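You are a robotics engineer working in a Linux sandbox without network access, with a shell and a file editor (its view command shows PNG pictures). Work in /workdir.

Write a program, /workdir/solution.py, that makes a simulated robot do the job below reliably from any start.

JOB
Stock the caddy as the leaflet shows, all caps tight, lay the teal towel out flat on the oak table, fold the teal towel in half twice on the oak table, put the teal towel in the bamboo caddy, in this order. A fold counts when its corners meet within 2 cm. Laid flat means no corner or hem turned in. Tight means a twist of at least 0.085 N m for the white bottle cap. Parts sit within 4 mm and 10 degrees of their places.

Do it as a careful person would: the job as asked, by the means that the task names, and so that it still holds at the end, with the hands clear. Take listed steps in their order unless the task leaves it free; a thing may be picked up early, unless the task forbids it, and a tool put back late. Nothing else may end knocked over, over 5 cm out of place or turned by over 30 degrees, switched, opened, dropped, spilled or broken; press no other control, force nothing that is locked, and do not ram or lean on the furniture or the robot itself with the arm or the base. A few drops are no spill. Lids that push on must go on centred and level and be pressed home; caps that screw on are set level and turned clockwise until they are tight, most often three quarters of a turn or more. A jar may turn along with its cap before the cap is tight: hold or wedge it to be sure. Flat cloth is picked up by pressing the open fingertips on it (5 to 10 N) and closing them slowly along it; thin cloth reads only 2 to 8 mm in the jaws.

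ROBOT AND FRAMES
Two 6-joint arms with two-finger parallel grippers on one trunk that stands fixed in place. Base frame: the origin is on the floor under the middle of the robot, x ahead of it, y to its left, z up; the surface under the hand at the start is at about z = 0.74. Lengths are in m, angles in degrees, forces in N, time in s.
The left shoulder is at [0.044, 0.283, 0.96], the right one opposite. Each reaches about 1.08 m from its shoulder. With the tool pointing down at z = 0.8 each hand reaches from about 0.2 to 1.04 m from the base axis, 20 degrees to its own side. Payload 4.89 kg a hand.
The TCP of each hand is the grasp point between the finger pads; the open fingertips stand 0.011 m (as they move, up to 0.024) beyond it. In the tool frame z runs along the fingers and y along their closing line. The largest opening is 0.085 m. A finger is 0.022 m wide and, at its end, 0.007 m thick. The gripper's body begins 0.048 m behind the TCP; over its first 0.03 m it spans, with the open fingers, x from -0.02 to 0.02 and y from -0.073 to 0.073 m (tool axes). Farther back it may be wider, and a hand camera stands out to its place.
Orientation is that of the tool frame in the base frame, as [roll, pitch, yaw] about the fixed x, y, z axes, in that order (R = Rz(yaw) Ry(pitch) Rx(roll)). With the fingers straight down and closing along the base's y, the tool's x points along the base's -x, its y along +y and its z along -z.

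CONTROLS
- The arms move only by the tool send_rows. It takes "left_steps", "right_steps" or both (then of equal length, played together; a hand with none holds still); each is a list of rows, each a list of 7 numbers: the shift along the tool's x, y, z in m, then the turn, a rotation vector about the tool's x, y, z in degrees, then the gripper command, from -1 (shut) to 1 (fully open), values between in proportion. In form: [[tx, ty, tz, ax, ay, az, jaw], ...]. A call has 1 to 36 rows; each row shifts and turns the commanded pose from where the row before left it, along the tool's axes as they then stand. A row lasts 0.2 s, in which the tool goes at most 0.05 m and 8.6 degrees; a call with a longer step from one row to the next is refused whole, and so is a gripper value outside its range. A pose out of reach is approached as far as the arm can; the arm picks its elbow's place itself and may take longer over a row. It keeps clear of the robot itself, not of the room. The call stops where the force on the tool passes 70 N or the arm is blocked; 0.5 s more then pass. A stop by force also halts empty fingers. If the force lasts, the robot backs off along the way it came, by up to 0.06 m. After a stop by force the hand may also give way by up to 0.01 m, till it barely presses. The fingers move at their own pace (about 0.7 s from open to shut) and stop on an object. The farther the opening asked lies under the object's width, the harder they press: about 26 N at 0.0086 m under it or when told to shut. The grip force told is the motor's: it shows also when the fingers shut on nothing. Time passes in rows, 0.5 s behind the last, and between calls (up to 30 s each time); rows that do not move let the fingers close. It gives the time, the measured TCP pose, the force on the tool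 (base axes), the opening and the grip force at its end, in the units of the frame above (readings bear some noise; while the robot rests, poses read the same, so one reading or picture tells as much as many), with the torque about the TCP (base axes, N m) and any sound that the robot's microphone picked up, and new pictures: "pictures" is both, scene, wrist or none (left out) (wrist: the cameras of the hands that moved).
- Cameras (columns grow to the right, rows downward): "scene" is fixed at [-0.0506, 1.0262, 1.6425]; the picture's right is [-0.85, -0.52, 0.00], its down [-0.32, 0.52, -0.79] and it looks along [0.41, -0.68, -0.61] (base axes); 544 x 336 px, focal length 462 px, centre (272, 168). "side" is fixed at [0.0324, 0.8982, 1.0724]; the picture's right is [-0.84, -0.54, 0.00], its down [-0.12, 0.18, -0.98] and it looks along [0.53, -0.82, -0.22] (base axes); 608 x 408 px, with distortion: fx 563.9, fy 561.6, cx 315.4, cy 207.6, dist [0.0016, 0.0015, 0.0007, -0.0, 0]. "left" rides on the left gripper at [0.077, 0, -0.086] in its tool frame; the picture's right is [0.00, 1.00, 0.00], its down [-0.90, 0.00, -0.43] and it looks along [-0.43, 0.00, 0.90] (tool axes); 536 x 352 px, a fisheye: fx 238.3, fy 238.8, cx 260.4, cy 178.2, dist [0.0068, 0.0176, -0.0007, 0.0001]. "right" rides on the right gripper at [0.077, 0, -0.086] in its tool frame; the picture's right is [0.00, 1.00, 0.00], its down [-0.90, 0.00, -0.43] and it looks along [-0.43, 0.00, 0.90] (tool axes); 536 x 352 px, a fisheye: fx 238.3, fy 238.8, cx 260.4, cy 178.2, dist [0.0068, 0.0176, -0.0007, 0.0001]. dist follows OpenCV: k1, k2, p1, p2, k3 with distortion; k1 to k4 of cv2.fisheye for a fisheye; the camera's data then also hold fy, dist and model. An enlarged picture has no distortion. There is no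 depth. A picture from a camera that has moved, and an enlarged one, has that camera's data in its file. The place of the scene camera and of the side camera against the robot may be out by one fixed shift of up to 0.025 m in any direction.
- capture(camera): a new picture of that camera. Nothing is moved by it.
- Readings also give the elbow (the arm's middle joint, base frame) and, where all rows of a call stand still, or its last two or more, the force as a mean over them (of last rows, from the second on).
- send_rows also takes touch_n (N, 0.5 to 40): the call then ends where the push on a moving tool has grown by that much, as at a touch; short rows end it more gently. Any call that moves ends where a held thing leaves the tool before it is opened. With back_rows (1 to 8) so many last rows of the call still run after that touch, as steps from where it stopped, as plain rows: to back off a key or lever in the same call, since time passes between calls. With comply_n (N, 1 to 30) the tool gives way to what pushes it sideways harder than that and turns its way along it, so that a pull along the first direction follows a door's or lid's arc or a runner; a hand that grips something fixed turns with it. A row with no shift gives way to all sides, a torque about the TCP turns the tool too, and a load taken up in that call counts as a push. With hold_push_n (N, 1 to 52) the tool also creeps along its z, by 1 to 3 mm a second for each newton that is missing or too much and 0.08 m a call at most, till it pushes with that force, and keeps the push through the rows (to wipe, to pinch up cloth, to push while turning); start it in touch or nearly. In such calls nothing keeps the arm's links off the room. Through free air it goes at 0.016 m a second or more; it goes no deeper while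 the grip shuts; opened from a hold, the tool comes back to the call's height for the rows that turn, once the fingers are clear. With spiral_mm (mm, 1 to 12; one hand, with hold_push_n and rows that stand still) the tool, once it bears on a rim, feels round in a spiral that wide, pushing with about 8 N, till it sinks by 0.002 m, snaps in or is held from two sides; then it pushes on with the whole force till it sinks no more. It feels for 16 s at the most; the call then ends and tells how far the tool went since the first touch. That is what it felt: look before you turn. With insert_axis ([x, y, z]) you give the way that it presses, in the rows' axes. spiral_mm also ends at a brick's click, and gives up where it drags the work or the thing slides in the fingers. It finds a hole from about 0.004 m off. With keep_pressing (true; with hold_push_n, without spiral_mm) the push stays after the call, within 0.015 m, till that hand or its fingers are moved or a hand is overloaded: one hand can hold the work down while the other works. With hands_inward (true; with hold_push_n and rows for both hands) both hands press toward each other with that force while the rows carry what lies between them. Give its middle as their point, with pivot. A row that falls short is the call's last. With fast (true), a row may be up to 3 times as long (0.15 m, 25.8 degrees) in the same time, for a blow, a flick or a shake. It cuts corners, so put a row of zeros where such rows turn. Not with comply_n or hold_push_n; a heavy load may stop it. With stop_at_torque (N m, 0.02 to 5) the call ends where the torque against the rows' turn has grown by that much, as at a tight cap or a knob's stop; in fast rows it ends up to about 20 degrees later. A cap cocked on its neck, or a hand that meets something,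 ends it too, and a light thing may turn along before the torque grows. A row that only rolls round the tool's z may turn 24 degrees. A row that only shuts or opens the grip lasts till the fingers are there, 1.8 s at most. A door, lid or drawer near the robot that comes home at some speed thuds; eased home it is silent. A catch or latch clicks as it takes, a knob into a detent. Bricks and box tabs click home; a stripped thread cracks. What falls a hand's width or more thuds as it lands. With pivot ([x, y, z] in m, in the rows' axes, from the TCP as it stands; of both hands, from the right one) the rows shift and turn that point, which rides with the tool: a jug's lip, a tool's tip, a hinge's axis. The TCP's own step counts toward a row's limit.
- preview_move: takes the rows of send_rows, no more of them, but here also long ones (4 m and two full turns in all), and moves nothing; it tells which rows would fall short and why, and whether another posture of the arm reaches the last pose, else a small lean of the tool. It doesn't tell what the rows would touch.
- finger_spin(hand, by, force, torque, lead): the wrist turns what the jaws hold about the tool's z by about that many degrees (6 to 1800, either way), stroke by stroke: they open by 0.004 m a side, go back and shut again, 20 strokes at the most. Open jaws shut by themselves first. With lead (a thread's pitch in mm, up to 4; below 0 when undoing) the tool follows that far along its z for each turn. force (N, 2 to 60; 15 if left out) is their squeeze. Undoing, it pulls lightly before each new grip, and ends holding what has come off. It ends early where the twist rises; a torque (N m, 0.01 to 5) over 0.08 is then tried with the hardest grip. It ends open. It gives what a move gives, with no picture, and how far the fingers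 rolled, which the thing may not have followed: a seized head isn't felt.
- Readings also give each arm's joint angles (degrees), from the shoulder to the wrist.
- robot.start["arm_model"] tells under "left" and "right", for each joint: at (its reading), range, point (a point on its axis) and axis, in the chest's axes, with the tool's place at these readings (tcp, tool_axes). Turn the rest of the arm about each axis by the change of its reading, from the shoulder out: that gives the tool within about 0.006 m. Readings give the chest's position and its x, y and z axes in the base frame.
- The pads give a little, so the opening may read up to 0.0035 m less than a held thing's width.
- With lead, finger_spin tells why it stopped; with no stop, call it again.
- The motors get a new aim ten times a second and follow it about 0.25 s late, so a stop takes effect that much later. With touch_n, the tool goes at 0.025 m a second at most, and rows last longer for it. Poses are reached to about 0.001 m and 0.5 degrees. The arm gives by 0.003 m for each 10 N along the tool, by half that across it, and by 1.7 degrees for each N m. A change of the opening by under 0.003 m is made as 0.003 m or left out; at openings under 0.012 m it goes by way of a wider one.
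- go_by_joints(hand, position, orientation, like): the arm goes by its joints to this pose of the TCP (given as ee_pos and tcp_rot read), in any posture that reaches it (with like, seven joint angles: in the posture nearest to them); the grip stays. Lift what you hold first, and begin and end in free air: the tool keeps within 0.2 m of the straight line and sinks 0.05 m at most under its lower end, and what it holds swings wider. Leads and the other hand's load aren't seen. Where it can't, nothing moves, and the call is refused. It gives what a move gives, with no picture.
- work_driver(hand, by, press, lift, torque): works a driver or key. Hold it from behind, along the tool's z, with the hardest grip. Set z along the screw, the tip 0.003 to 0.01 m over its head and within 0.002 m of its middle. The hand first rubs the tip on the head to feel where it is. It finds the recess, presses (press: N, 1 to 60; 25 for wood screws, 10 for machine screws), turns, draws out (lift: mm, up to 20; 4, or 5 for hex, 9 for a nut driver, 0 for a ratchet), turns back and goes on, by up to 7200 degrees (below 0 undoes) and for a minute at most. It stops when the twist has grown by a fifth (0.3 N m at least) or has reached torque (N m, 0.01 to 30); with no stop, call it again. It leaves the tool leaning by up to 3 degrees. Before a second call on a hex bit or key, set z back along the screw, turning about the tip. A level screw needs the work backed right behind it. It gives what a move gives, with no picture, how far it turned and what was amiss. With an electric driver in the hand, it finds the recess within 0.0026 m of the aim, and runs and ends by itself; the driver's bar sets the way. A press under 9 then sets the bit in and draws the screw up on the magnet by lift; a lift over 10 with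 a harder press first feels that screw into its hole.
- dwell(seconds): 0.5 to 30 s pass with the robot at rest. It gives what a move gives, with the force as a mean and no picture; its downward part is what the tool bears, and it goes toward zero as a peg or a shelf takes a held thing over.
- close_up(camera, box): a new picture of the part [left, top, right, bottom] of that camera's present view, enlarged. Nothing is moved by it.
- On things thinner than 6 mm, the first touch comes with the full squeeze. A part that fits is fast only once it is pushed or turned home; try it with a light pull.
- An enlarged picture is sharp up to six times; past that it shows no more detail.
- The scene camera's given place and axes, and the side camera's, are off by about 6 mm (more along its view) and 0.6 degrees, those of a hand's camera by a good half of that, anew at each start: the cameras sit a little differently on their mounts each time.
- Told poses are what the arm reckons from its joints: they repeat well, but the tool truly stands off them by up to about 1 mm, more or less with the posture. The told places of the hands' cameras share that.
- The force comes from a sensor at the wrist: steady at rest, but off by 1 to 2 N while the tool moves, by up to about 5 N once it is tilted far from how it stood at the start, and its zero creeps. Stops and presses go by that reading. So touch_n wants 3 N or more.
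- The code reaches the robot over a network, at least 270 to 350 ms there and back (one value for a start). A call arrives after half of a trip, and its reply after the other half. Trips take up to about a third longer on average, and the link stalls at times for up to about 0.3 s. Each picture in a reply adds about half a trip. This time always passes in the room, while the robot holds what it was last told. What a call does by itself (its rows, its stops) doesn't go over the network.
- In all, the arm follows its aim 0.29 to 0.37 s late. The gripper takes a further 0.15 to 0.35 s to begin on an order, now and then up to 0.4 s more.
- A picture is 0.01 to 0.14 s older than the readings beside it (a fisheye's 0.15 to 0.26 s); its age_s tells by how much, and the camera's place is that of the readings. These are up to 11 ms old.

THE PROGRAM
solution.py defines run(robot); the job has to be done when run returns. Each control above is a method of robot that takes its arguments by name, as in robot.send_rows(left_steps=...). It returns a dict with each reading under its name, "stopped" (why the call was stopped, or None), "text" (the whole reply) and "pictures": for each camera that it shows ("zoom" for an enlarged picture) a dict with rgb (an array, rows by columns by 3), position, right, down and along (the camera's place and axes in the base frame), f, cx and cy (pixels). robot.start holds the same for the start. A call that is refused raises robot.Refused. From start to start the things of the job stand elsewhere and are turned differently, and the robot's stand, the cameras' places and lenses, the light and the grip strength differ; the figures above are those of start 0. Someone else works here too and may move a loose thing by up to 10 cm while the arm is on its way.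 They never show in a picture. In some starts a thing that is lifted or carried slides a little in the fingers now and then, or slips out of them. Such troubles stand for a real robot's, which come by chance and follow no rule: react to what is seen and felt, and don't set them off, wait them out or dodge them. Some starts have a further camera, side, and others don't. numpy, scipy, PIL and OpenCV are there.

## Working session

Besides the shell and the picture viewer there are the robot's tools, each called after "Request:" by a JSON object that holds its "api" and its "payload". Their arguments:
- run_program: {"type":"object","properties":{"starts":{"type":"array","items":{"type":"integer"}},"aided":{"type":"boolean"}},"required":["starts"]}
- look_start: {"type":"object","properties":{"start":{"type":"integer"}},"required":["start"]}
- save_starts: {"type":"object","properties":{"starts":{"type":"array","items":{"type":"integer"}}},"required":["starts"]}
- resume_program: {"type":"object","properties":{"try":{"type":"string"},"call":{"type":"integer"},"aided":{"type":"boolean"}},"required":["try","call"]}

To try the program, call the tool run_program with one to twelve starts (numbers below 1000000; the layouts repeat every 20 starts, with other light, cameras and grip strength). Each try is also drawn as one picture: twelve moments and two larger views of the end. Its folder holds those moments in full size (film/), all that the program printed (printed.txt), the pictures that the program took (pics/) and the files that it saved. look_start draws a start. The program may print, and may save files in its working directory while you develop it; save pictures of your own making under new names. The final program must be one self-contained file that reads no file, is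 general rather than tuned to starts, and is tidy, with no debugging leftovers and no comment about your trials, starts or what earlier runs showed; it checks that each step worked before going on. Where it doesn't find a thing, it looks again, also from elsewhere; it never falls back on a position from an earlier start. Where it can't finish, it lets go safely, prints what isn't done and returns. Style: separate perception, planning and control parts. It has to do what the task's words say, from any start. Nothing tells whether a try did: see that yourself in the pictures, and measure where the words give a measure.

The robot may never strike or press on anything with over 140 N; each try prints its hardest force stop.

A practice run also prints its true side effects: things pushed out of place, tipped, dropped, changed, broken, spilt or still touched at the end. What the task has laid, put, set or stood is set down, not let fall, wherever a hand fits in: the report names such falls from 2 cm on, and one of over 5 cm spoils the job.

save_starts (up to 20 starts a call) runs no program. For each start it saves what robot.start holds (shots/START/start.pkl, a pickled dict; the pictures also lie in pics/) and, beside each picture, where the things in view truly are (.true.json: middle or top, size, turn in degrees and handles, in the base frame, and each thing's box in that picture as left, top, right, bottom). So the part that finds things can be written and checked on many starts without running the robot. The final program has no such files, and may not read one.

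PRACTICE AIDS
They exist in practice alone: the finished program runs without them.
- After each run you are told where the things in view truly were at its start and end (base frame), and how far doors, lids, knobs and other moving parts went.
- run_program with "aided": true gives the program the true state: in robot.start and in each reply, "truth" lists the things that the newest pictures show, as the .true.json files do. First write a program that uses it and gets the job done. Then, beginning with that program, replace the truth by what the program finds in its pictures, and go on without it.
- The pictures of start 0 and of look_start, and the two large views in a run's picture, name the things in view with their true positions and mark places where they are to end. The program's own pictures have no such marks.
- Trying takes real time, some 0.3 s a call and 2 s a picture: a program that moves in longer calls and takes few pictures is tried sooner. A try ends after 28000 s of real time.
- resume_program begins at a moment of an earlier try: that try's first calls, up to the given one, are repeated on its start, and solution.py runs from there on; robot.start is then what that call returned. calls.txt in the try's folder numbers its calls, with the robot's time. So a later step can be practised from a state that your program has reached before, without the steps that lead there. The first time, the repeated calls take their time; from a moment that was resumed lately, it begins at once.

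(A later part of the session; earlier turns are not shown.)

```bash
cd /workdir && cat src/e_towel.py src/g_towel.py
```

```text
# ======================================================================================
# Perception: the towel
# ======================================================================================

@dataclass
class Corner:
    """A bend of the towel's outline, where two lines along it meet."""
    index: int
    point: np.ndarray
    doubt: float   # 0 for a sharp right angle between straight hems; about 1 and more for a mere bulge


def fitted_line(points):
    middle = points.mean(0)
    direction = np.linalg.svd(points - middle, full_matrices=False)[2][0]
    return middle, direction * np.sign(direction @ (points[-1] - points[0]))


def crossing(line, other):
    return line[0] + line[1] * cross2(other[0] - line[0], other[1]) / (cross2(line[1], other[1]) + 1e-9)


class Outline:
    """The towel's outline from above, anticlockwise; `whole` tells whether all of it was in view."""
    spacing = 0.002

    def __init__(self, view, middle, half, z):
        grid = Grid.around(middle, half, 0.001)
        cells = at_height(grid.xy, z)
        seen = view.sees(cells)
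        mask = largest_region(ndimage.binary_opening(seen & towel_coloured(view, view.sample(cells)), iterations=2))
        if mask.sum() < 500:
            raise Setback("the towel is not in view")
        self.whole = not np.any(mask & ~ndimage.binary_erosion(seen, iterations=4))
        contours, _ = cv2.findContours(mask.T.astype(np.uint8), cv2.RETR_EXTERNAL, cv2.CHAIN_APPROX_NONE)
        loop = ndimage.gaussian_filter1d(grid.low + contours[0][::-1, 0] * grid.cell, 1.5, axis=0, mode="wrap")
        along = vec(0, np.cumsum(dist(loop[1:], loop[:-1])))
        steps = np.arange(0, along[-1], self.spacing)
        self.points = np.stack([np.interp(steps, along, axis) for axis in loop.T], -1)
        self.middle = grid.xy[mask].mean(0)
        self.area = cross2(self.points, np.roll(self.points, -1, 0)).sum() / 2
        self.corners = self._corners()

    def stretch(self, index, start, end):
        """The points between these distances along the outline from a given one, in that order."""
        count = int(abs(end - start) / self.spacing) + 1
        return self.points[np.rint(index + np.linspace(start, end, count) / self.spacing).astype(int) % len(self.points)]

    def turning(self, near, far):
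        """At each point, the angle by which the outline turns between stretches before and behind it."""
        near, far = round(near / self.spacing), round(far / self.spacing)
        before = np.roll(self.points, near, 0) - np.roll(self.points, far, 0)
        behind = np.roll(self.points, -far, 0) - np.roll(self.points, -near, 0)
        return wrap(bearing(behind) - bearing(before))

    def _corners(self):
        bend, close, wide = self.turning(0, 0.024), self.turning(0.004, 0.016), self.turning(0.006, 0.036)
        corners = []
        for index in np.flatnonzero((bend > 35) & (bend >= ndimage.maximum_filter1d(bend, 21, mode="wrap"))):
            point = crossing(*(fitted_line(self.stretch(index, 0.006 * way, 0.030 * way)) for way in (-1, 1)))
            blunt = dist(point, self.points[index])
            doubt = (abs(close[index] - 88) + abs(wide[index] - 90)) / 60 + ramp(blunt, 0.004, 0.012) / 2
            corners.append(Corner(index, point if blunt < 0.006 else self.points[index], doubt))
        return corners

    def flat_corners(self):
        """The four corners if the towel lies flat, with nothing turned in; else None."""
        corners = sorted(sorted(self.corners, key=lambda c: c.doubt)[:4], key=lambda c: c.index)
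        points = np.array([corner.point for corner in corners])
        if len(corners) < 4 or max(corner.doubt for corner in corners) > 0.5 or self.area < 0.94 * TOWEL_SIDE ** 2:
            return None
        return points if dist(points, np.roll(points, 1, 0)).min() > 0.95 * TOWEL_SIDE else None

    def box(self, toward):
        """The corners of a folded towel, where lines along its four sides meet, anticlockwise.

        The side from the first to the second corner faces most nearly the given way.
        """
        angle = cv2.minAreaRect(self.points.astype(np.float32) * 1000)[2]
        lines = []
        for normal in heading(bearing(toward) + wrap(angle - bearing(toward), 90) + np.arange(-90, 270, 90)):
            out, along = self.points @ normal, self.points @ left_of(normal)
            share = (along - along.min()) / np.ptp(along)
            lines.append(fitted_line(self.points[(out > out.mean()) & (np.abs(share - 0.5) < 0.35)]))
        return np.array([crossing(lines[k], lines[(k + 1) % 4]) for k in range(4)])


def rough_towel_place(views):
    """Where most of the towel's colour shows on the table."""
    grid = Grid((0.15, -0.85), (1.0, 0.7), 0.005)
    cells = at_height(grid.xy, TABLE_Z + 0.01)
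    votes = sum(view.sees(cells) * (towel_coloured(view, view.sample(cells)) - 0.5) for view in views)
    region = largest_region(ndimage.binary_opening(votes > 0, iterations=2))
    return grid.xy[region].mean(0) if region.sum() * grid.cell ** 2 > 0.006 else None
# ======================================================================================
# Planning: the towel
# ======================================================================================

SIDES = {"left": 1, "right": -1}
HEM_INSET, SIDE_INSET = 0.020, 0.022   # of a pinch from a corner's two hems
HEM_SPAN = TOWEL_SIDE - 2 * SIDE_INSET
PINCH_OPENING = 0.04

# Ways of the fingertips that hold a hem: (distance along the way, height over the table). The sheet is
# tilted before it is lowered, so that its free hem trails behind instead of tucking under.
TRAIL = [(-0.05, 0.285), (-0.02, 0.268), (0.03, 0.258), (0.08, 0.235)]   # from where the free hem comes to lie
LAY_OUT = TRAIL + [(0.14, 0.185), (0.21, 0.11), (0.26, 0.05), (0.285, 0.014)]
LAY_HALF = TRAIL + [(0.12, 0.17), (0.12, 0.125)]


@dataclass
class Pinch:
    point: np.ndarray
    yaw: float


@dataclass
class Hem:
    """A stretch of the outline between two corners that looks like one of the towel's hems."""
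    points: tuple    # where to pinch it: at its start and at its end, going anticlockwise
    normals: tuple   # outward, at those places
    doubt: float

    @property
    def outward(self):
        return left_of(unit(self.points[0] - self.points[1]))


def fingertips_at(xy, height, axes):
    """The tool's pose whose shut fingertips stand at this place and height over the table."""
    return vec(xy, TABLE_Z + height) - tip_length(0) * axes[:, 2], axes


def leaned(direction, degrees):
    """The turn that tips the top of the tool toward this direction."""
    return turn(vec(left_of(direction), 0), degrees)


def reach_margin(hand, position, axes):
    """About how far the arm is from being stretched out in this pose."""
    wrist = position - 0.242 * axes[:, 2]
    outward = np.sqrt(max(dist(wrist[:2], SHOULDERS[hand]) ** 2 - 0.134 ** 2, 0)) - 0.1
    return 0.817 - np.hypot(outward, wrist[2] - 0.96)


def work_spot(scene):
    """The middle of the flat towel: clear of everything, and as near the robot and its middle as may be."""
    table, grid = scene.table, scene.table.grid
    side = round(TOWEL_SIDE / grid.cell) + 1
    things = ndimage.minimum_filter(np.minimum(table.thing_gap, scene.caddy.gap(grid.xy)), side)
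    edge = ndimage.minimum_filter(table.edge_gap, side)
    x, y = np.moveaxis(grid.xy, -1, 0)
    merit = np.minimum(things, 0.09) + 2 * np.minimum(edge, 0.03) - 0.4 * np.abs(x - 0.50) - 0.2 * np.abs(y + 0.1)
    merit[(y > 0) | (x < 0.49)] = -np.inf
    return grid.xy.reshape(-1, 2)[merit.argmax()]


def corner_pinch(outline, corner, way):
    """Where to pinch a corner across the hem that leaves it this way round, and that hem's outward normal."""
    along = fitted_line(outline.stretch(corner.index, 0.006 * way, 0.05 * way))[1]
    outward = -way * left_of(along)
    return corner.point + SIDE_INSET * along - HEM_INSET * outward, outward


def find_hems(outline):
    bend, hems = np.abs(outline.turning(0, 0.02)), []
    for start, end in itertools.permutations(outline.corners, 2):
        steps = (end.index - start.index) % len(bend)
        length = steps * outline.spacing
        if dist(start.point, end.point) > 0.14 and length < 0.45:
            kink = max(0, bend[(start.index + np.arange(12, steps - 11)) % len(bend)].max() - 20) / 60
            better, worse = sorted((start.doubt, end.doubt))
            doubt = (max(0, 0.275 - length) / 0.1 + max(0, length - 0.31) / 0.05 + kink
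                     + min(better, 1.2) + 0.7 * min(worse, 1.2))
            hems.append(Hem(*zip(corner_pinch(outline, start, 1), corner_pinch(outline, end, -1)), doubt))
    return hems


def can_pinch(scene, hand, pinch, opening=PINCH_OPENING):
    position, axes = fingertips_at(pinch.point, 0.0, downward(pinch.yaw))
    return (reach_margin(hand, position + vec(0, 0, 0.1), axes) > 0.01
            and scene.table.grid.read(scene.table.edge_gap, pinch.point) > 0
            and scene.clearance(position + hand_points(opening) @ axes.T) > 0.008)


def hem_pinches(hem, way):
    """Both hands' pinches for laying the towel with this hem ahead (way 1) or nearest (way -1).

    The hands are turned so that their cameras face away from one another.
    """
    swing = wrap(bearing(vec(way, 0)) - bearing(hem.outward))
    pinches = {}
    for hand, side in SIDES.items():
        end = int(side * way > 0)
        yaw = -90 * side - swing + np.clip(wrap(bearing(hem.normals[end]) - bearing(hem.outward)), -45, 45)
        pinches[hand] = Pinch(hem.points[end], np.clip(yaw, -160, 155))
    return pinches, swing


def spreading_options(scene, outline, tried):
    """Hems that both hands can take, as (cost, pinches, way); places pinched in vain cost more."""
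    options = []
    for hem, way in itertools.product(find_hems(outline), (-1, 1)):
        pinches, swing = hem_pinches(hem, way)
        if abs(swing) < 105 and all(can_pinch(scene, hand, pinch) for hand, pinch in pinches.items()):
            repeats = sum(dist(point, place) < 0.04 for point in hem.points for place in tried)
            options.append((hem.doubt + 0.4 * abs(swing) / 90 + 0.3 * repeats, pinches, way))
    return sorted(options, key=lambda option: option[0])


def pulling_options(scene, outline, direction, tried):
    """Corners by which the right hand can pull the towel this way, the foremost first."""
    options = []
    for corner, way in itertools.product(outline.corners, (-1, 1)):
        point, outward = corner_pinch(outline, corner, way)
        pinch = Pinch(point, wrap(bearing(outward) - 90 - 45, 180) + 45)
        if can_pinch(scene, "right", pinch):
            repeats = sum(dist(point, place) < 0.02 for place in tried)
            lead = (corner.point - outline.middle) @ direction
            options.append((min(corner.doubt, 1.2) - 12 * lead + 0.3 * abs(outward @ direction) + 0.7 * repeats, pinch))
    return [pinch for _, pinch in sorted(options, key=lambda option: option[0])]


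def hem_poses(middle, height, span, yaw=0.0):
    """Both hands' poses that hold a hem level about this middle; they lean outward where they must to reach."""
    for lean in range(0, 41, 5):
        poses = {hand: fingertips_at(middle + side * span / 2 * heading(yaw + 90), height,
                                     leaned(vec(-1, 0), lean) @ downward(yaw - 90 * side))
                 for hand, side in SIDES.items()}
        if all(reach_margin(hand, *pose) > 0.03 for hand, pose in poses.items()):
            break
    return poses


def hem_path(origin, way, stations, span):
    poses = [hem_poses(origin + vec(way * along, 0), height, span) for along, height in stations]
    return {hand: [pose[hand] for pose in poses] for hand in SIDES}
```

```bash
cd /workdir && cat src/h_ctrl.py src/j_towel.py
```

```text
# ======================================================================================
# Control
# ======================================================================================

class Rig:
    """The two arms, their grippers and their cameras."""

    def __init__(self, robot):
        self.robot, self.state = robot, dict(robot.start)
        self.aims = {hand: 0.0 if self.squeeze(hand) > 5 else self.width(hand) for hand in SHOULDERS}
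        self.mounts = {}
        self.stopped, self.heard = None, ""

    def position(self, hand):
        return np.array(self.state[hand + "_ee_pos"])

    def axes(self, hand):
        return Rotation.from_euler("xyz", self.state[hand + "_tcp_rot"], degrees=True).as_matrix()

    def width(self, hand):
        return self.state[hand + "_grip_width"]

    def squeeze(self, hand):
        return self.state[hand + "_gripper_force"]

    def force(self, hand):
        return np.array(self.state[hand + "_ft_force"])

    def twist(self, hand):
        return self.state[hand + "_wrist_torque"][2]

    def look(self, hand):
        reply = self.robot.capture(camera=hand)
        self.state.update(reply)
        picture = reply["pictures"][hand]
        mount = self.mounts.setdefault(hand, Mount(picture, self.position(hand)))
        return View(picture, self.position(hand), self.axes(hand), self.width(hand), mount)

    def _jaw(self, opening):
        return float(np.clip(opening / 0.0425 - 1, -1, 1))

    def _rows(self, paths, step, spin):
        """Rows through each hand's poses, in step with one another; and the poses where they end.

        A pose is (position, axes), with None for what stays. The yaw never passes 180 degrees, where the wrist ends.
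        """
        poses = {hand: (self.position(hand), self.axes(hand)) for hand in paths}
        rows = {hand: [] for hand in paths}
        for goals in zip(*paths.values()):
            legs, count = {}, 1
            for hand, (position, axes) in zip(paths, goals):
                start, start_axes = poses[hand]
                position, axes = start if position is None else position, start_axes if axes is None else axes
                swing = yaw_of(axes) - yaw_of(start_axes)
                tilt = Rotation.from_matrix(start_axes.T @ turn((0, 0, 1), -swing) @ axes).as_rotvec(degrees=True)
                legs[hand] = (start, start_axes, position - start, swing, tilt)
                count = max(count, dist(position, start) / step, (abs(swing) + np.linalg.norm(tilt)) / spin)
            count = int(np.ceil(count))
            for hand, (start, start_axes, shift, swing, tilt) in legs.items():
                before = start_axes
                for share in np.arange(1, count + 1) / count:
                    after = turn((0, 0, 1), swing * share) @ start_axes @ turn(tilt, share)
                    rotation = Rotation.from_matrix(before.T @ after).as_rotvec(degrees=True)
                    rows[hand].append(vec(shift / count @ before, rotation, self._jaw(self.aims[hand])).tolist())
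                    before = after
                poses[hand] = (start + shift, before)
        return rows, poses

    def _send(self, rows, **options):
        self.heard = ""
        for first in range(0, max(map(len, rows.values())), 36):
            reply = self.robot.send_rows(**{hand + "_steps": steps[first:first + 36] for hand, steps in rows.items()},
                                         pictures="none", **options)
            self.state.update(reply)
            self.stopped = reply["stopped"]
            self.heard += " ".join(line for line in reply["text"].splitlines() if line.startswith("heard"))
            if self.stopped:
                break

    def try_move(self, paths, opening=None, step=0.045, spin=8.0, settle=0, **options):
        """Moves the hands through their poses; tells whether they arrived."""
        if opening is not None:
            self.aims.update(dict.fromkeys(paths, opening))
        rows, ends = self._rows(paths, step, spin)
        for hand in rows:
            rows[hand] += [[0.0] * 6 + [self._jaw(self.aims[hand])]] * settle
        self._send(rows, **options)
        if not self.stopped and 0.004 < self._miss(ends) < 0.02:
            # An arm that was pressing on something ends short by as much as it had given.
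            self._send(self._rows({hand: [end] for hand, end in ends.items()}, step, spin)[0], **options)
        return not self.stopped and self._miss(ends) < 0.008

    def _miss(self, poses):
        """How far the hands stand from these poses; a turn counts as the shift it gives a point 0.08 m away."""
        return max(max(dist(self.position(hand), position),
                       0.08 * Rotation.from_matrix(self.axes(hand).T @ axes).magnitude())
                   for hand, (position, axes) in poses.items())

    def move(self, paths, **options):
        if not self.try_move(paths, **options):
            raise Setback(self.stopped or "a pose was out of reach")

    def reaches(self, paths):
        rows, _ = self._rows(paths, step=0.2, spin=45)
        reply = self.robot.preview_move(**{hand + "_steps": steps for hand, steps in rows.items()})
        return "fall short" not in reply["text"]

    def grip(self, hands, opening, stages=1, **options):
        self.aims.update(dict.fromkeys(hands, opening))
        self._send({hand: [[0.0] * 6 + [self._jaw(width)]
                           for width in np.linspace(self.width(hand), opening, stages + 1)[1:]]
                    for hand in hands}, **options)

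    def press(self, hand, force, rows=3, **options):
        """Pushes along the tool with this force."""
        self._send({hand: [[0.0] * 6 + [self._jaw(self.aims[hand])]] * rows}, hold_push_n=force, **options)

    def roll(self, hand, degrees, spin, **options):
        """Turns the tool about its own axis, clockwise from behind; gives how far it went."""
        count, before = int(np.ceil(abs(degrees) / spin)), yaw_of(self.axes(hand))
        self._send({hand: [[0, 0, 0, 0, 0, float(degrees / count), self._jaw(self.aims[hand])]] * count}, **options)
        return before - yaw_of(self.axes(hand))

    def raised(self, hand, z):
        """The hand's pose at this height, if that is higher than it stands."""
        return at_height(self.position(hand), max(z, self.position(hand)[2])), None

    def travel(self, goals, **options):
        """Brings empty hands to their poses over the top of everything."""
        if options.get("opening") is not None and any(self.position(hand)[2] < TRAVEL_Z - 0.02 for hand in goals):
            self.move({hand: [self.raised(hand, TRAVEL_Z)] for hand in goals})
        self.move({hand: [self.raised(hand, TRAVEL_Z), (at_height(position, max(position[2], TRAVEL_Z)), axes),
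                          (position, None)] for hand, (position, axes) in goals.items()}, **options)


# ======================================================================================
# The job: the towel
# ======================================================================================

class TowelHandler:

    def __init__(self, rig, scene):
        self.rig, self.scene = rig, scene
        self.spot = work_spot(scene)
        self.place = scene.towel
        self.tried = []

    # ---- looking, pinching and letting go

    def look(self, height=0.38, thickness=0.005):
        """The towel's whole outline, seen from right above by the right hand's camera."""
        rig = self.rig
        for attempt in range(4):
            over = vec(np.clip(self.place - vec(0.03, 0), (0.36, -0.6), (0.75, 0.15)), TABLE_Z + height)
            aside = vec(0.45, max(over[1] + 0.42, 0.1), 1.08)
            rig.travel({"right": (over, downward()), "left": (aside, downward(-45))}, opening=0.085, settle=1)
            try:
                outline = Outline(rig.look("right"), over, 0.36, TABLE_Z + thickness)
            except Setback:
                self.place = find_towel(rig)
                continue
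            self.place = outline.middle
            if outline.whole and dist(self.place, over[:2]) < 0.09 or attempt == 3:
                return outline
            height = 0.38
        raise Setback("the towel was not found")

    def approach(self, pinches, opening):
        """The hands' ways to just over their pinches."""
        rig = self.rig
        rig.aims.update(dict.fromkeys(pinches, opening))
        return {hand: [rig.raised(hand, TRAVEL_Z),
                       (vec(pinch.point, TRAVEL_Z + 0.02), downward(pinch.yaw)),
                       (vec(pinch.point, TABLE_Z + 0.07), None)] for hand, pinch in pinches.items()}

    def pinch(self, pinches, opening=PINCH_OPENING, push=6):
        """Presses the open fingertips on the cloth and closes them along it."""
        rig = self.rig
        rig.move(self.approach(pinches, opening))
        for hand, pinch in pinches.items():
            rig.try_move({hand: [(vec(pinch.point, TABLE_Z + 0.012), None)]}, touch_n=4)
        rig.grip(pinches, 0.0, hold_push_n=push)
        for hand in pinches:
            if self.holds(hand) and rig.squeeze(hand) < 15:
                rig.grip([hand], 0.02)
                rig.grip([hand], 0.0)
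        self.check_grip(pinches)

    def holds(self, hand):
        return self.rig.width(hand) > 0.0015

    def check_grip(self, hands):
        if not all(map(self.holds, hands)):
            raise Setback("the towel is not in the fingers")

    def let_go(self, hands, opening=0.03):
        rig = self.rig
        rig.grip(hands, opening)
        rig.move({hand: [(rig.position(hand) - 0.07 * rig.axes(hand)[:, 2], None)] for hand in hands})

    def recover(self):
        """Lowers what the hands still hold onto the work spot, and lets go."""
        rig = self.rig
        holding = [hand for hand in SIDES if rig.aims[hand] == 0 and self.holds(hand)]
        empty = [hand for hand in SIDES if hand not in holding]
        if empty:
            rig.move({hand: [rig.raised(hand, TRAVEL_Z)] for hand in empty})
        if holding and min(rig.position(hand)[2] for hand in holding) > TABLE_Z + 0.06:
            if empty:
                rig.travel({hand: PARKED[hand] for hand in empty})
            now = np.mean([rig.position(hand) for hand in holding], axis=0)
            end = self.spot + vec(-0.12, 0)
            rig.move({hand: [(rig.position(hand) + vec(goal - now[:2], z - now[2]), None)
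                             for goal, z in ((self.spot + vec(0.1, 0), now[2]), (end, TABLE_Z + 0.045))]
                      for hand in holding}, step=0.025)
            self.place = self.spot
        if holding:
            self.let_go(holding)

    # ---- laying it out flat

    def pull(self, outline, direction):
        """Pulls the towel over the work spot by its foremost corner."""
        for pinch in pulling_options(self.scene, outline, direction, self.tried):
            if self.rig.reaches(self.approach({"right": pinch}, PINCH_OPENING)):
                break
        else:
            raise Setback("no corner of the towel can be pinched")
        self.tried.append(pinch.point)
        self.rig.travel({"left": PARKED["left"]})
        self.pinch({"right": pinch})
        goal, axes = self.spot + 0.13 * direction, downward(pinch.yaw)
        self.rig.move({"right": [fingertips_at(pinch.point, 0.03, axes), fingertips_at(goal, 0.03, axes),
                                 fingertips_at(goal + 0.01 * direction, 0.012, axes)]}, step=0.025)
        self.let_go(["right"])
        self.place, self.tried = self.spot, []

    def hang(self, pinches):
        """Lifts the towel by two corners and draws the hem between them straight; gives the hands' span."""
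        rig = self.rig
        self.pinch(pinches)
        left, right = (pinches[hand].point for hand in SIDES)
        span = min(dist(left, right), HEM_SPAN)
        high = hem_poses(self.spot, 0.33, span)
        turned = hem_poses((left + right + 2 * self.spot) / 4, 0.2, span, yaw=wrap(bearing(left - right) - 90) / 2)
        rig.move({hand: [(rig.position(hand) + vec(0, 0, 0.05), None), turned[hand], high[hand]] for hand in SIDES},
                 step=0.03)
        self.check_grip(SIDES)
        if span < HEM_SPAN - 0.005:
            wide = hem_poses(self.spot, 0.33, HEM_SPAN)
            taut = not rig.try_move({hand: [wide[hand]] for hand in SIDES}, touch_n=3)
            span = dist(rig.position("left"), rig.position("right")) - 0.01 * taut
        return span

    def spread(self, pinches, way):
        """Lifts the towel by a hem and lays it down, with that hem leading."""
        self.tried += [pinch.point for pinch in pinches.values()]
        span = self.hang(pinches)
        free_hem = self.spot - vec(way * (TOWEL_SIDE / 2 + 0.008), 0)
        self.rig.move(hem_path(free_hem, way, [(TRAIL[0][0], 0.31)] + LAY_OUT, span), step=0.022)
        self.check_grip(SIDES)
        self.let_go(SIDES)
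        self.place, self.tried = self.spot, [self.rig.position(hand)[:2] for hand in SIDES]

    def flattening_step(self, outline):
        shift = self.spot - outline.middle
        options = (option for option in spreading_options(self.scene, outline, self.tried)
                   if self.rig.reaches(self.approach(option[1], PINCH_OPENING)))
        cost, pinches, way = next(options, (np.inf, None, None))
        if cost < (1.0 if np.linalg.norm(shift) > 0.08 else 2.5):
            self.spread(pinches, way)
        else:
            self.pull(outline, unit(shift))

    def flatten(self):
        """Lays the towel out flat; gives its corners."""
        for _ in range(12):
            outline = self.look()
            corners = outline.flat_corners()
            if corners is not None:
                return corners
            try:
                self.flattening_step(outline)
            except Setback as setback:
                print("setback:", setback)
                self.recover()
        raise Setback("the towel did not come to lie flat")
```

```bash
cd /workdir && cat src/i_stock.py
```

```text
# ======================================================================================
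# The job: looking round
# ======================================================================================

PARKED = {"left": (vec(0.45, 0.42, 1.08), downward()), "right": (vec(0.45, -0.45, 1.08), downward())}
SURVEY_Z = TABLE_Z + 0.34
SURVEY_STOPS = [((0.62, 0.10), (0.62, -0.45)), ((0.62, 0.42), (0.62, -0.22)),
                ((0.38, 0.42), (0.40, -0.22)), ((0.38, 0.10), (0.40, -0.45))]
FURTHER_STOPS = [((0.50, 0.58), (0.50, -0.30)), ((0.72, 0.28), (0.45, -0.45)),
                 ((0.50, 0.25), (0.50, -0.55)), ((0.50, -0.10), (0.50, -0.55))]
SEARCH_GRID = Grid((0.16, -0.40), (0.95, 0.72), 0.002)


def persist(step, tries, recover):
    """Runs the step until it works, recovering after each setback."""
    for left in reversed(range(tries)):
        try:
            return step()
        except Setback as setback:
            print("setback:", setback)
            if not left:
                raise
            recover()


def tour(rig, stops, hands=("left",)):
    """Views from over the table."""
    views = []
    for stop in stops:
        goals = {hand: (vec(xy, SURVEY_Z), downward()) for hand, xy in zip(("left", "right"), stop)}
        rig.travel(goals, opening=0.085)
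        views += [rig.look(hand) for hand in hands]
    return views


def calibrate(rig, hand, views, caddy, over, yaws):
    """Fits the camera's mount and the caddy to these views and to close ones from several sides."""
    for yaw in yaws:
        rig.travel({hand: (over, downward(yaw))}, opening=0.085, settle=1)
        views = views + [rig.look(hand)]
    return fit_caddy(views, caddy, calibrate=True, windows=(0.008, 0.006, 0.004, 0.003, 0.002))


def find_caddy(rig, views, standing=()):
    for stops in (None, FURTHER_STOPS):
        views = views + tour(rig, stops) if stops else views
        rough = search_caddy(views, Grid((0.15, -0.35), (0.95, 0.70), 0.003))
        caddy, share = fit_caddy(views, rough, standing, windows=(0.012, 0.008, 0.005))
        if share > 0.3:
            return caddy
    raise Setback("the caddy was not found")


def best_place(scene, views, part, grid, good):
    """The foot of the best match for the part on the table, if it is good or stands well out from the next."""
    allowed = scene.caddy.gap(grid.xy) > part.radius - 0.004
    for other, foot in scene.others(part):
        allowed &= dist(grid.xy, foot[:2]) > other.radius + part.radius - 0.004
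    (mark, foot), (next_mark, _), *_ = search_part(views, part, grid, allowed, scene.others(part)) + [(0, None)] * 2
    return foot if mark > np.clip(next_mark + 0.2, 0.48, good) else None


def find_part(rig, scene, part, views):
    """Finds the part in these views, or else from other places."""
    for stops, good in ((None, 0.68), (FURTHER_STOPS, 0.62)):
        views = views + tour(rig, stops) if stops else views
        foot = best_place(scene, views, part, SEARCH_GRID, good)
        if foot is not None:
            scene.feet[part] = foot
            return
    raise Setback(f"the {part.name} was not found")


def find_towel(rig, views=()):
    for stops in (None, SURVEY_STOPS, FURTHER_STOPS):
        views = tour(rig, stops, ("left", "right")) if stops else views
        place = rough_towel_place(views) if views else None
        if place is not None:
            return place
    raise Setback("the towel was not found")


def survey(rig):
    """Calibrates the hands' cameras on the caddy, and finds the parts, the towel and the free table."""
    views = tour(rig, SURVEY_STOPS, ("left", "right"))
    left, right = views[::2], views[1::2]
    caddy = find_caddy(rig, left)
    rig.travel({"left": PARKED["left"]})
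    over_tray = caddy.place(TRAY[0]) + 0.06 * unit(SHOULDERS["right"] - caddy.middle)
    _, right_share = calibrate(rig, "right", right, caddy, vec(over_tray, TRAVEL_Z + 0.03), (0, 90))
    rig.travel({"right": PARKED["right"]})
    caddy, share = calibrate(rig, "left", left, caddy, vec(caddy.place((0.09, 0)), TRAVEL_Z + 0.01), (-90, 0, 90))
    if min(share, right_share) < 0.45:
        raise Setback("the caddy's edges did not fit")
    scene = Scene(caddy, towel=find_towel(rig, right))
    for part in (BOTTLE, JAR, BRUSH) + CLOSURES:
        find_part(rig, scene, part, left)
    scene.table = TableMap(views, scene.others())
    return scene


# ======================================================================================
# The job: stocking the caddy, with the left hand
# ======================================================================================

class Stocker:
    hand = "left"

    def __init__(self, rig, scene):
        self.rig, self.scene = rig, scene
        self.hold = None

    def go(self, *poses, **options):
        self.rig.move({self.hand: list(poses)}, **options)

    def feel(self, position, force, **options):
        """Moves gently; tells whether the hand got there without a touch."""
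        return self.rig.try_move({self.hand: [(position, None)]}, touch_n=force, **options)

    @property
    def held_foot(self):
        return self.rig.position(self.hand) + self.rig.axes(self.hand) @ self.hold.foot

    def in_caddy(self, part):
        return part in self.scene.feet and self.scene.caddy.gap(self.scene.feet[part][:2]) == 0

    # ---- keeping track of things that may have been moved

    def refit_caddy(self, view):
        scene = self.scene
        standing = scene.others() + ([(self.hold.part, self.held_foot)] if self.hold else [])
        caddy, share = fit_caddy([view], scene.caddy, standing, windows=(0.005, 0.003, 0.002))
        if share < 0.45:
            rough = search_caddy([view], Grid.around(scene.caddy.middle, 0.3, 0.003))
            caddy, share = fit_caddy([view], rough, standing)
        if share < 0.45:
            raise Setback("the caddy is not in view")
        shift = dist(caddy.pocket(BRUSH), scene.caddy.pocket(BRUSH)) + dist(caddy.middle, scene.caddy.middle)
        if shift > 0.004:
            for part in filter(self.in_caddy, scene.feet):
                local = scene.caddy.axes @ (scene.feet[part][:2] - scene.caddy.middle)
                scene.feet[part] = vec(caddy.place(local), scene.feet[part][2])
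        scene.caddy = caddy
        return shift

    def refit_part(self, view, part, least):
        """Measures where the part stands now; gives how far that is from where it was thought to be."""
        before, standing = self.scene.feet[part], self.scene.others(part)
        foot = fit_part([view], part, before, 0.005, standing)
        mark = likeness(view, part, foot, standing) or 0
        if mark < 0.5:
            elsewhere = best_place(self.scene, [view], part, Grid.around(before, 0.14, 0.002), 0.6)
            if elsewhere is not None:
                foot = elsewhere
            elif mark < least:
                find_part(self.rig, self.scene, part, tour(self.rig, SURVEY_STOPS))
                return np.inf
        self.scene.feet[part] = foot
        return dist(foot, before)

    # ---- taking, carrying and setting down

    def choose_grasp(self, part):
        foot = self.scene.feet[part]
        for pitch in (0, 15, 25, 35):
            for yaw in grasp_options(self.scene, part, foot, pitch)[:3]:
                position, axes = grasp_pose(part, foot, yaw, pitch)
                if self.rig.reaches({self.hand: [self.rig.raised(self.hand, TRAVEL_Z),
                                                 (at_height(position, TRAVEL_Z + 0.02), axes),
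                                                 (position - vec(0, 0, 0.004), None)]}):
                    return yaw, pitch
        raise Setback(f"there is no way to take the {part.name}")

    def approach(self, part):
        """Brings the open fingers right over the part, wherever it stands by then."""
        for _ in range(5):
            yaw, pitch = self.choose_grasp(part)
            position, axes = grasp_pose(part, self.scene.feet[part], yaw, pitch)
            self.rig.travel({self.hand: (at_height(position, TRAVEL_Z + 0.01), axes)}, opening=approach_opening(part))
            if self.refit_part(self.rig.look(self.hand), part, 0.36) > 0.006:
                continue
            position, _ = grasp_pose(part, self.scene.feet[part], yaw, pitch)
            low = self.scene.feet[part][2] + part.height + 0.036
            self.go((at_height(position, low), axes), step=0.025, settle=1)
            if self.refit_part(self.rig.look(self.hand), part, 0.26) < 0.006:
                return yaw, pitch
        raise Setback(f"the {part.name} did not stay in its place")

    def grasp(self, part):
        rig = self.rig
        yaw, pitch = self.approach(part)
        foot = self.scene.feet[part]
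        if not self.feel(grasp_pose(part, foot, yaw, pitch)[0], 5):
            raise Setback(f"the fingers met something on the way to the {part.name}")
        rig.grip([self.hand], 0.0)
        if abs(rig.width(self.hand) - part.grip_width) > 0.005:
            raise Setback(f"the fingers did not close on the {part.name}")
        view = rig.look(self.hand)
        self.hold = Hold(part, (foot - view.tool_pos) @ view.tool_rot * (1, 0, 1), pitch)
        self.hold_as_seen = fit_hold(view, self.hold, 0.003, 0)
        self.hold_width = rig.width(self.hand)
        del self.scene.feet[part]

    def take(self, part):
        """Takes the part with the hand upright; one that stands too near for that is first moved outward."""
        self.grasp(part)
        if self.hold.pitch:
            self.set_aside()
            self.grasp(part)

    def carry(self, goal, yaw):
        """Brings the held part over the goal, no higher than it must go, and looks at its seat in the jaws."""
        start, start_yaw = self.held_foot, yaw_of(self.rig.axes(self.hand))
        height = carrying_height(self.scene, self.hold, start, start_yaw, goal, yaw)
        self.go(self.hold.pose_for(at_height(start, height), start_yaw), step=0.025)
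        self.go(self.hold.pose_for(at_height(goal, height), yaw), step=0.03, settle=1)
        return self.check_hold()

    def check_hold(self):
        view = self.rig.look(self.hand)
        if self.rig.width(self.hand) < self.hold_width - 0.006:
            raise Setback(f"the {self.hold.part.name} left the fingers")
        seen = fit_hold(view, self.hold_as_seen, 0.012, 15)
        return view

    def let_go(self, rise=True):
        """Opens the fingers a little and draws them straight up."""
        part, foot = self.hold.part, self.held_foot
        self.rig.grip([self.hand], part.grip_width + 0.014)
        self.hold = None
        self.scene.feet[part] = foot
        if rise:
            self.go(self.rig.raised(self.hand, max(TRAVEL_Z, foot[2] + part.height + 0.05)), step=0.03)

    def set_aside(self):
        part = self.hold.part
        spot = spare_place(self.scene, part, self.held_foot)
        yaw = placing_yaw(self.scene, self.hold, spot)
        self.carry(spot, yaw)
        self.feel(self.hold.pose_for(spot, yaw)[0], 5)
        self.let_go()
        self.scene.feet[part][2] = TABLE_Z

    def recover(self):
        """Frees the hand, setting down what it holds, and finds again what it lost."""
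        rig = self.rig
        if self.hold and rig.width(self.hand) > self.hold_width - 0.006:
            self.set_aside()
        elif rig.aims[self.hand] == 0:
            rig.grip([self.hand], min(rig.width(self.hand) + 0.02, 0.085))
        self.hold = None
        self.go(rig.raised(self.hand, TRAVEL_Z + 0.02))
        for part in BODIES + CLOSURES:
            if part not in self.scene.feet:
                find_part(rig, self.scene, part, tour(rig, SURVEY_STOPS))

    # ---- the bodies

    def carry_to_pocket(self):
        for _ in range(3):
            goal = vec(self.scene.caddy.pocket(self.hold.part), CADDY_FLOOR_Z)
            yaw = placing_yaw(self.scene, self.hold, goal)
            if self.refit_caddy(self.carry(goal, yaw)) < 0.006:
                return vec(self.scene.caddy.pocket(self.hold.part), CADDY_FLOOR_Z), yaw
        raise Setback("the caddy did not stay in its place")

    def stand(self, body):
        """Stands the body in its pocket."""
        if self.in_caddy(body):
            return
        self.take(body)
        goal, yaw = self.carry_to_pocket()
        self.go(self.hold.pose_for(at_height(goal, self.held_foot[2]), yaw), step=0.02, settle=1)
        floor = self.hold.pose_for(goal, yaw)[0]
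        if not self.feel(floor, 4) and self.held_foot[2] > CADDY_TOP_Z - 0.008:
            self.rig.press(self.hand, 8, spiral_mm=4)
            if self.held_foot[2] < CADDY_TOP_Z - 0.003:
                self.feel(at_height(self.rig.position(self.hand), floor[2]), 8)
        if self.held_foot[2] > CADDY_FLOOR_Z + 0.012:
            raise Setback(f"the {body.name} did not go into its pocket")
        self.let_go()
        self.scene.feet[body] = goal
        view = self.rig.look(self.hand)
        foot = fit_part([view], body, goal, 0.004, self.scene.others(body))
        if (likeness(view, body, foot, self.scene.others(body)) or 0) < 0.3:
            del self.scene.feet[body]
            raise Setback(f"the {body.name} is not in its pocket")
        self.scene.feet[body] = foot

    # ---- the closures

    def carry_to_body(self):
        """Brings the held closure over its body, measured from where the closure does not hide it."""
        closure = self.hold.part
        body, seat = SEATS[closure]
        for _ in range(3):
            foot = self.scene.feet[body]
            yaw = placing_yaw(self.scene, self.hold, foot + vec(0, 0, seat), skip=(body,))
            view = self.carry(foot + vec(0.045 * heading(yaw), body.height + 0.01), yaw)
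            if self.refit_caddy(view) < 0.006:
                standing = self.scene.others(body) + [(closure, self.held_foot)]
                foot = self.scene.feet[body] = fit_part([view], body, self.scene.feet[body], 0.003, standing)
                height = max(self.held_foot[2], foot[2] + body.height + 0.01)
                self.go(self.hold.pose_for(at_height(foot, height), yaw), step=0.02, settle=1)
                return foot + vec(0, 0, seat), yaw
        raise Setback("the caddy did not stay in its place")

    def press_top(self, closure, force):
        """Presses on the closure with the shut fingertips; gives how far its top stands over where it belongs."""
        body, seat = SEATS[closure]
        home = self.scene.feet[body] + vec(0, 0, seat + closure.height + tip_length(0))
        self.rig.grip([self.hand], 0.0)
        self.go((home + vec(0, 0, 0.022), downward(yaw_of(self.rig.axes(self.hand)))), step=0.025)
        self.feel(home - vec(0, 0, 0.006), 4)
        self.rig.press(self.hand, force)
        proud = self.rig.position(self.hand)[2] - home[2]
        self.go(self.rig.raised(self.hand, TRAVEL_Z + 0.01), step=0.03)
        return proud

    def set_on(self, closure):
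        self.take(closure)
        seat, yaw = self.carry_to_body()
        self.feel(self.hold.pose_for(seat, yaw)[0], 4)
        self.rig.press(self.hand, 8)
        if self.held_foot[2] > seat[2] + 0.005:
            self.rig.press(self.hand, 8, spiral_mm=3)
        if self.held_foot[2] > seat[2] + 0.005:
            raise Setback(f"the {closure.name} did not go onto its body")
        self.rig.press(self.hand, 15)
        self.let_go()
        self.scene.feet[closure] = seat

    def push_on(self, closure):
        """Sets the closure on its body and presses it home."""
        if not self.in_caddy(closure):
            self.set_on(closure)
        proud = self.press_top(closure, 28)
        if proud > 0.003:
            proud = self.press_top(closure, 40)
        if abs(proud) > 0.003:
            del self.scene.feet[closure]
            raise Setback(f"the {closure.name} is not home")

    # ---- the screw cap

    def regrip_cap(self, yaw, z):
        """Opens the fingers round the cap, turns them back and closes them over the pocket's middle."""
        position = at_height(self.scene.caddy.pocket(BOTTLE), z)
        self.rig.grip([self.hand], CAP.grip_width + 0.014)
        self.go((position + vec(0, 0, 0.007), downward(yaw)), step=0.01, spin=8.5)
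        self.go((position, None), settle=1)
        self.rig.grip([self.hand], 0.0)
        if abs(self.rig.width(self.hand) - CAP.grip_width) > 0.004:
            raise Setback("the fingers did not close on the cap")

    def start_cap(self):
        """Sets the cap level on the neck and turns it into the thread."""
        self.take(CAP)
        seat, yaw = self.carry_to_body()
        self.feel(self.hold.pose_for(seat + vec(0, 0, 0.006), yaw)[0], 4)
        self.rig.press(self.hand, 8)
        if self.held_foot[2] > seat[2] + 0.009:
            self.rig.press(self.hand, 8, spiral_mm=3)
        if self.held_foot[2] > seat[2] + 0.009:
            raise Setback("the cap did not go onto the neck")
        self.rig.roll(self.hand, yaw + 125, 8, hold_push_n=8, stop_at_torque=0.06)
        self.let_go(rise=False)
        self.scene.feet[CAP] = seat

    def tighten_cap(self):
        """Runs the cap down, then twists it tight. Pressing on it wedges the bottle, so that it does not turn along.

        Under that push the fingers creep down the cap, so each hard twist is short and begins with a new grip.
        """
        rig = self.rig
        grip_z = self.scene.feet[CAP][2] + CAP.grip_height + 0.002
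        for stroke in range(4):
            self.regrip_cap(110, grip_z + 0.002 * (stroke == 0))
            rig.roll(self.hand, 230, 8, hold_push_n=8, stop_at_torque=0.06)
            if rig.stopped:
                break
        for push in (20, 20, 22, 22, 24, 24):
            self.regrip_cap(100, grip_z)
            rig.press(self.hand, push, rows=2)
            rig.roll(self.hand, 36, 2, hold_push_n=push, stop_at_torque=CAP_TWIST)
            off_shoulder = rig.position(self.hand)[2] > grip_z - 0.006
            if "torque" in (rig.stopped or "") and off_shoulder:
                return
        raise Setback("the cap did not get tight")

    def screw_on(self):
        if self.in_caddy(CAP):
            self.rig.travel({self.hand: (self.scene.feet[CAP] + vec(0, 0, 0.04), downward())}, opening=0.04)
        else:
            self.start_cap()
        self.tighten_cap()
        self.rig.grip([self.hand], CAP.grip_width + 0.014)
        self.go(self.rig.raised(self.hand, TRAVEL_Z), step=0.03)
        if abs(self.press_top(CAP, 5)) > 0.002:
            raise Setback("the cap is not right down")

    def stock(self):
        for body in BODIES:
            persist(lambda: self.stand(body), 4, self.recover)
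        for closure in (COVER, LID):
            persist(lambda: self.push_on(closure), 4, self.recover)
        persist(self.screw_on, 3, self.recover)
```

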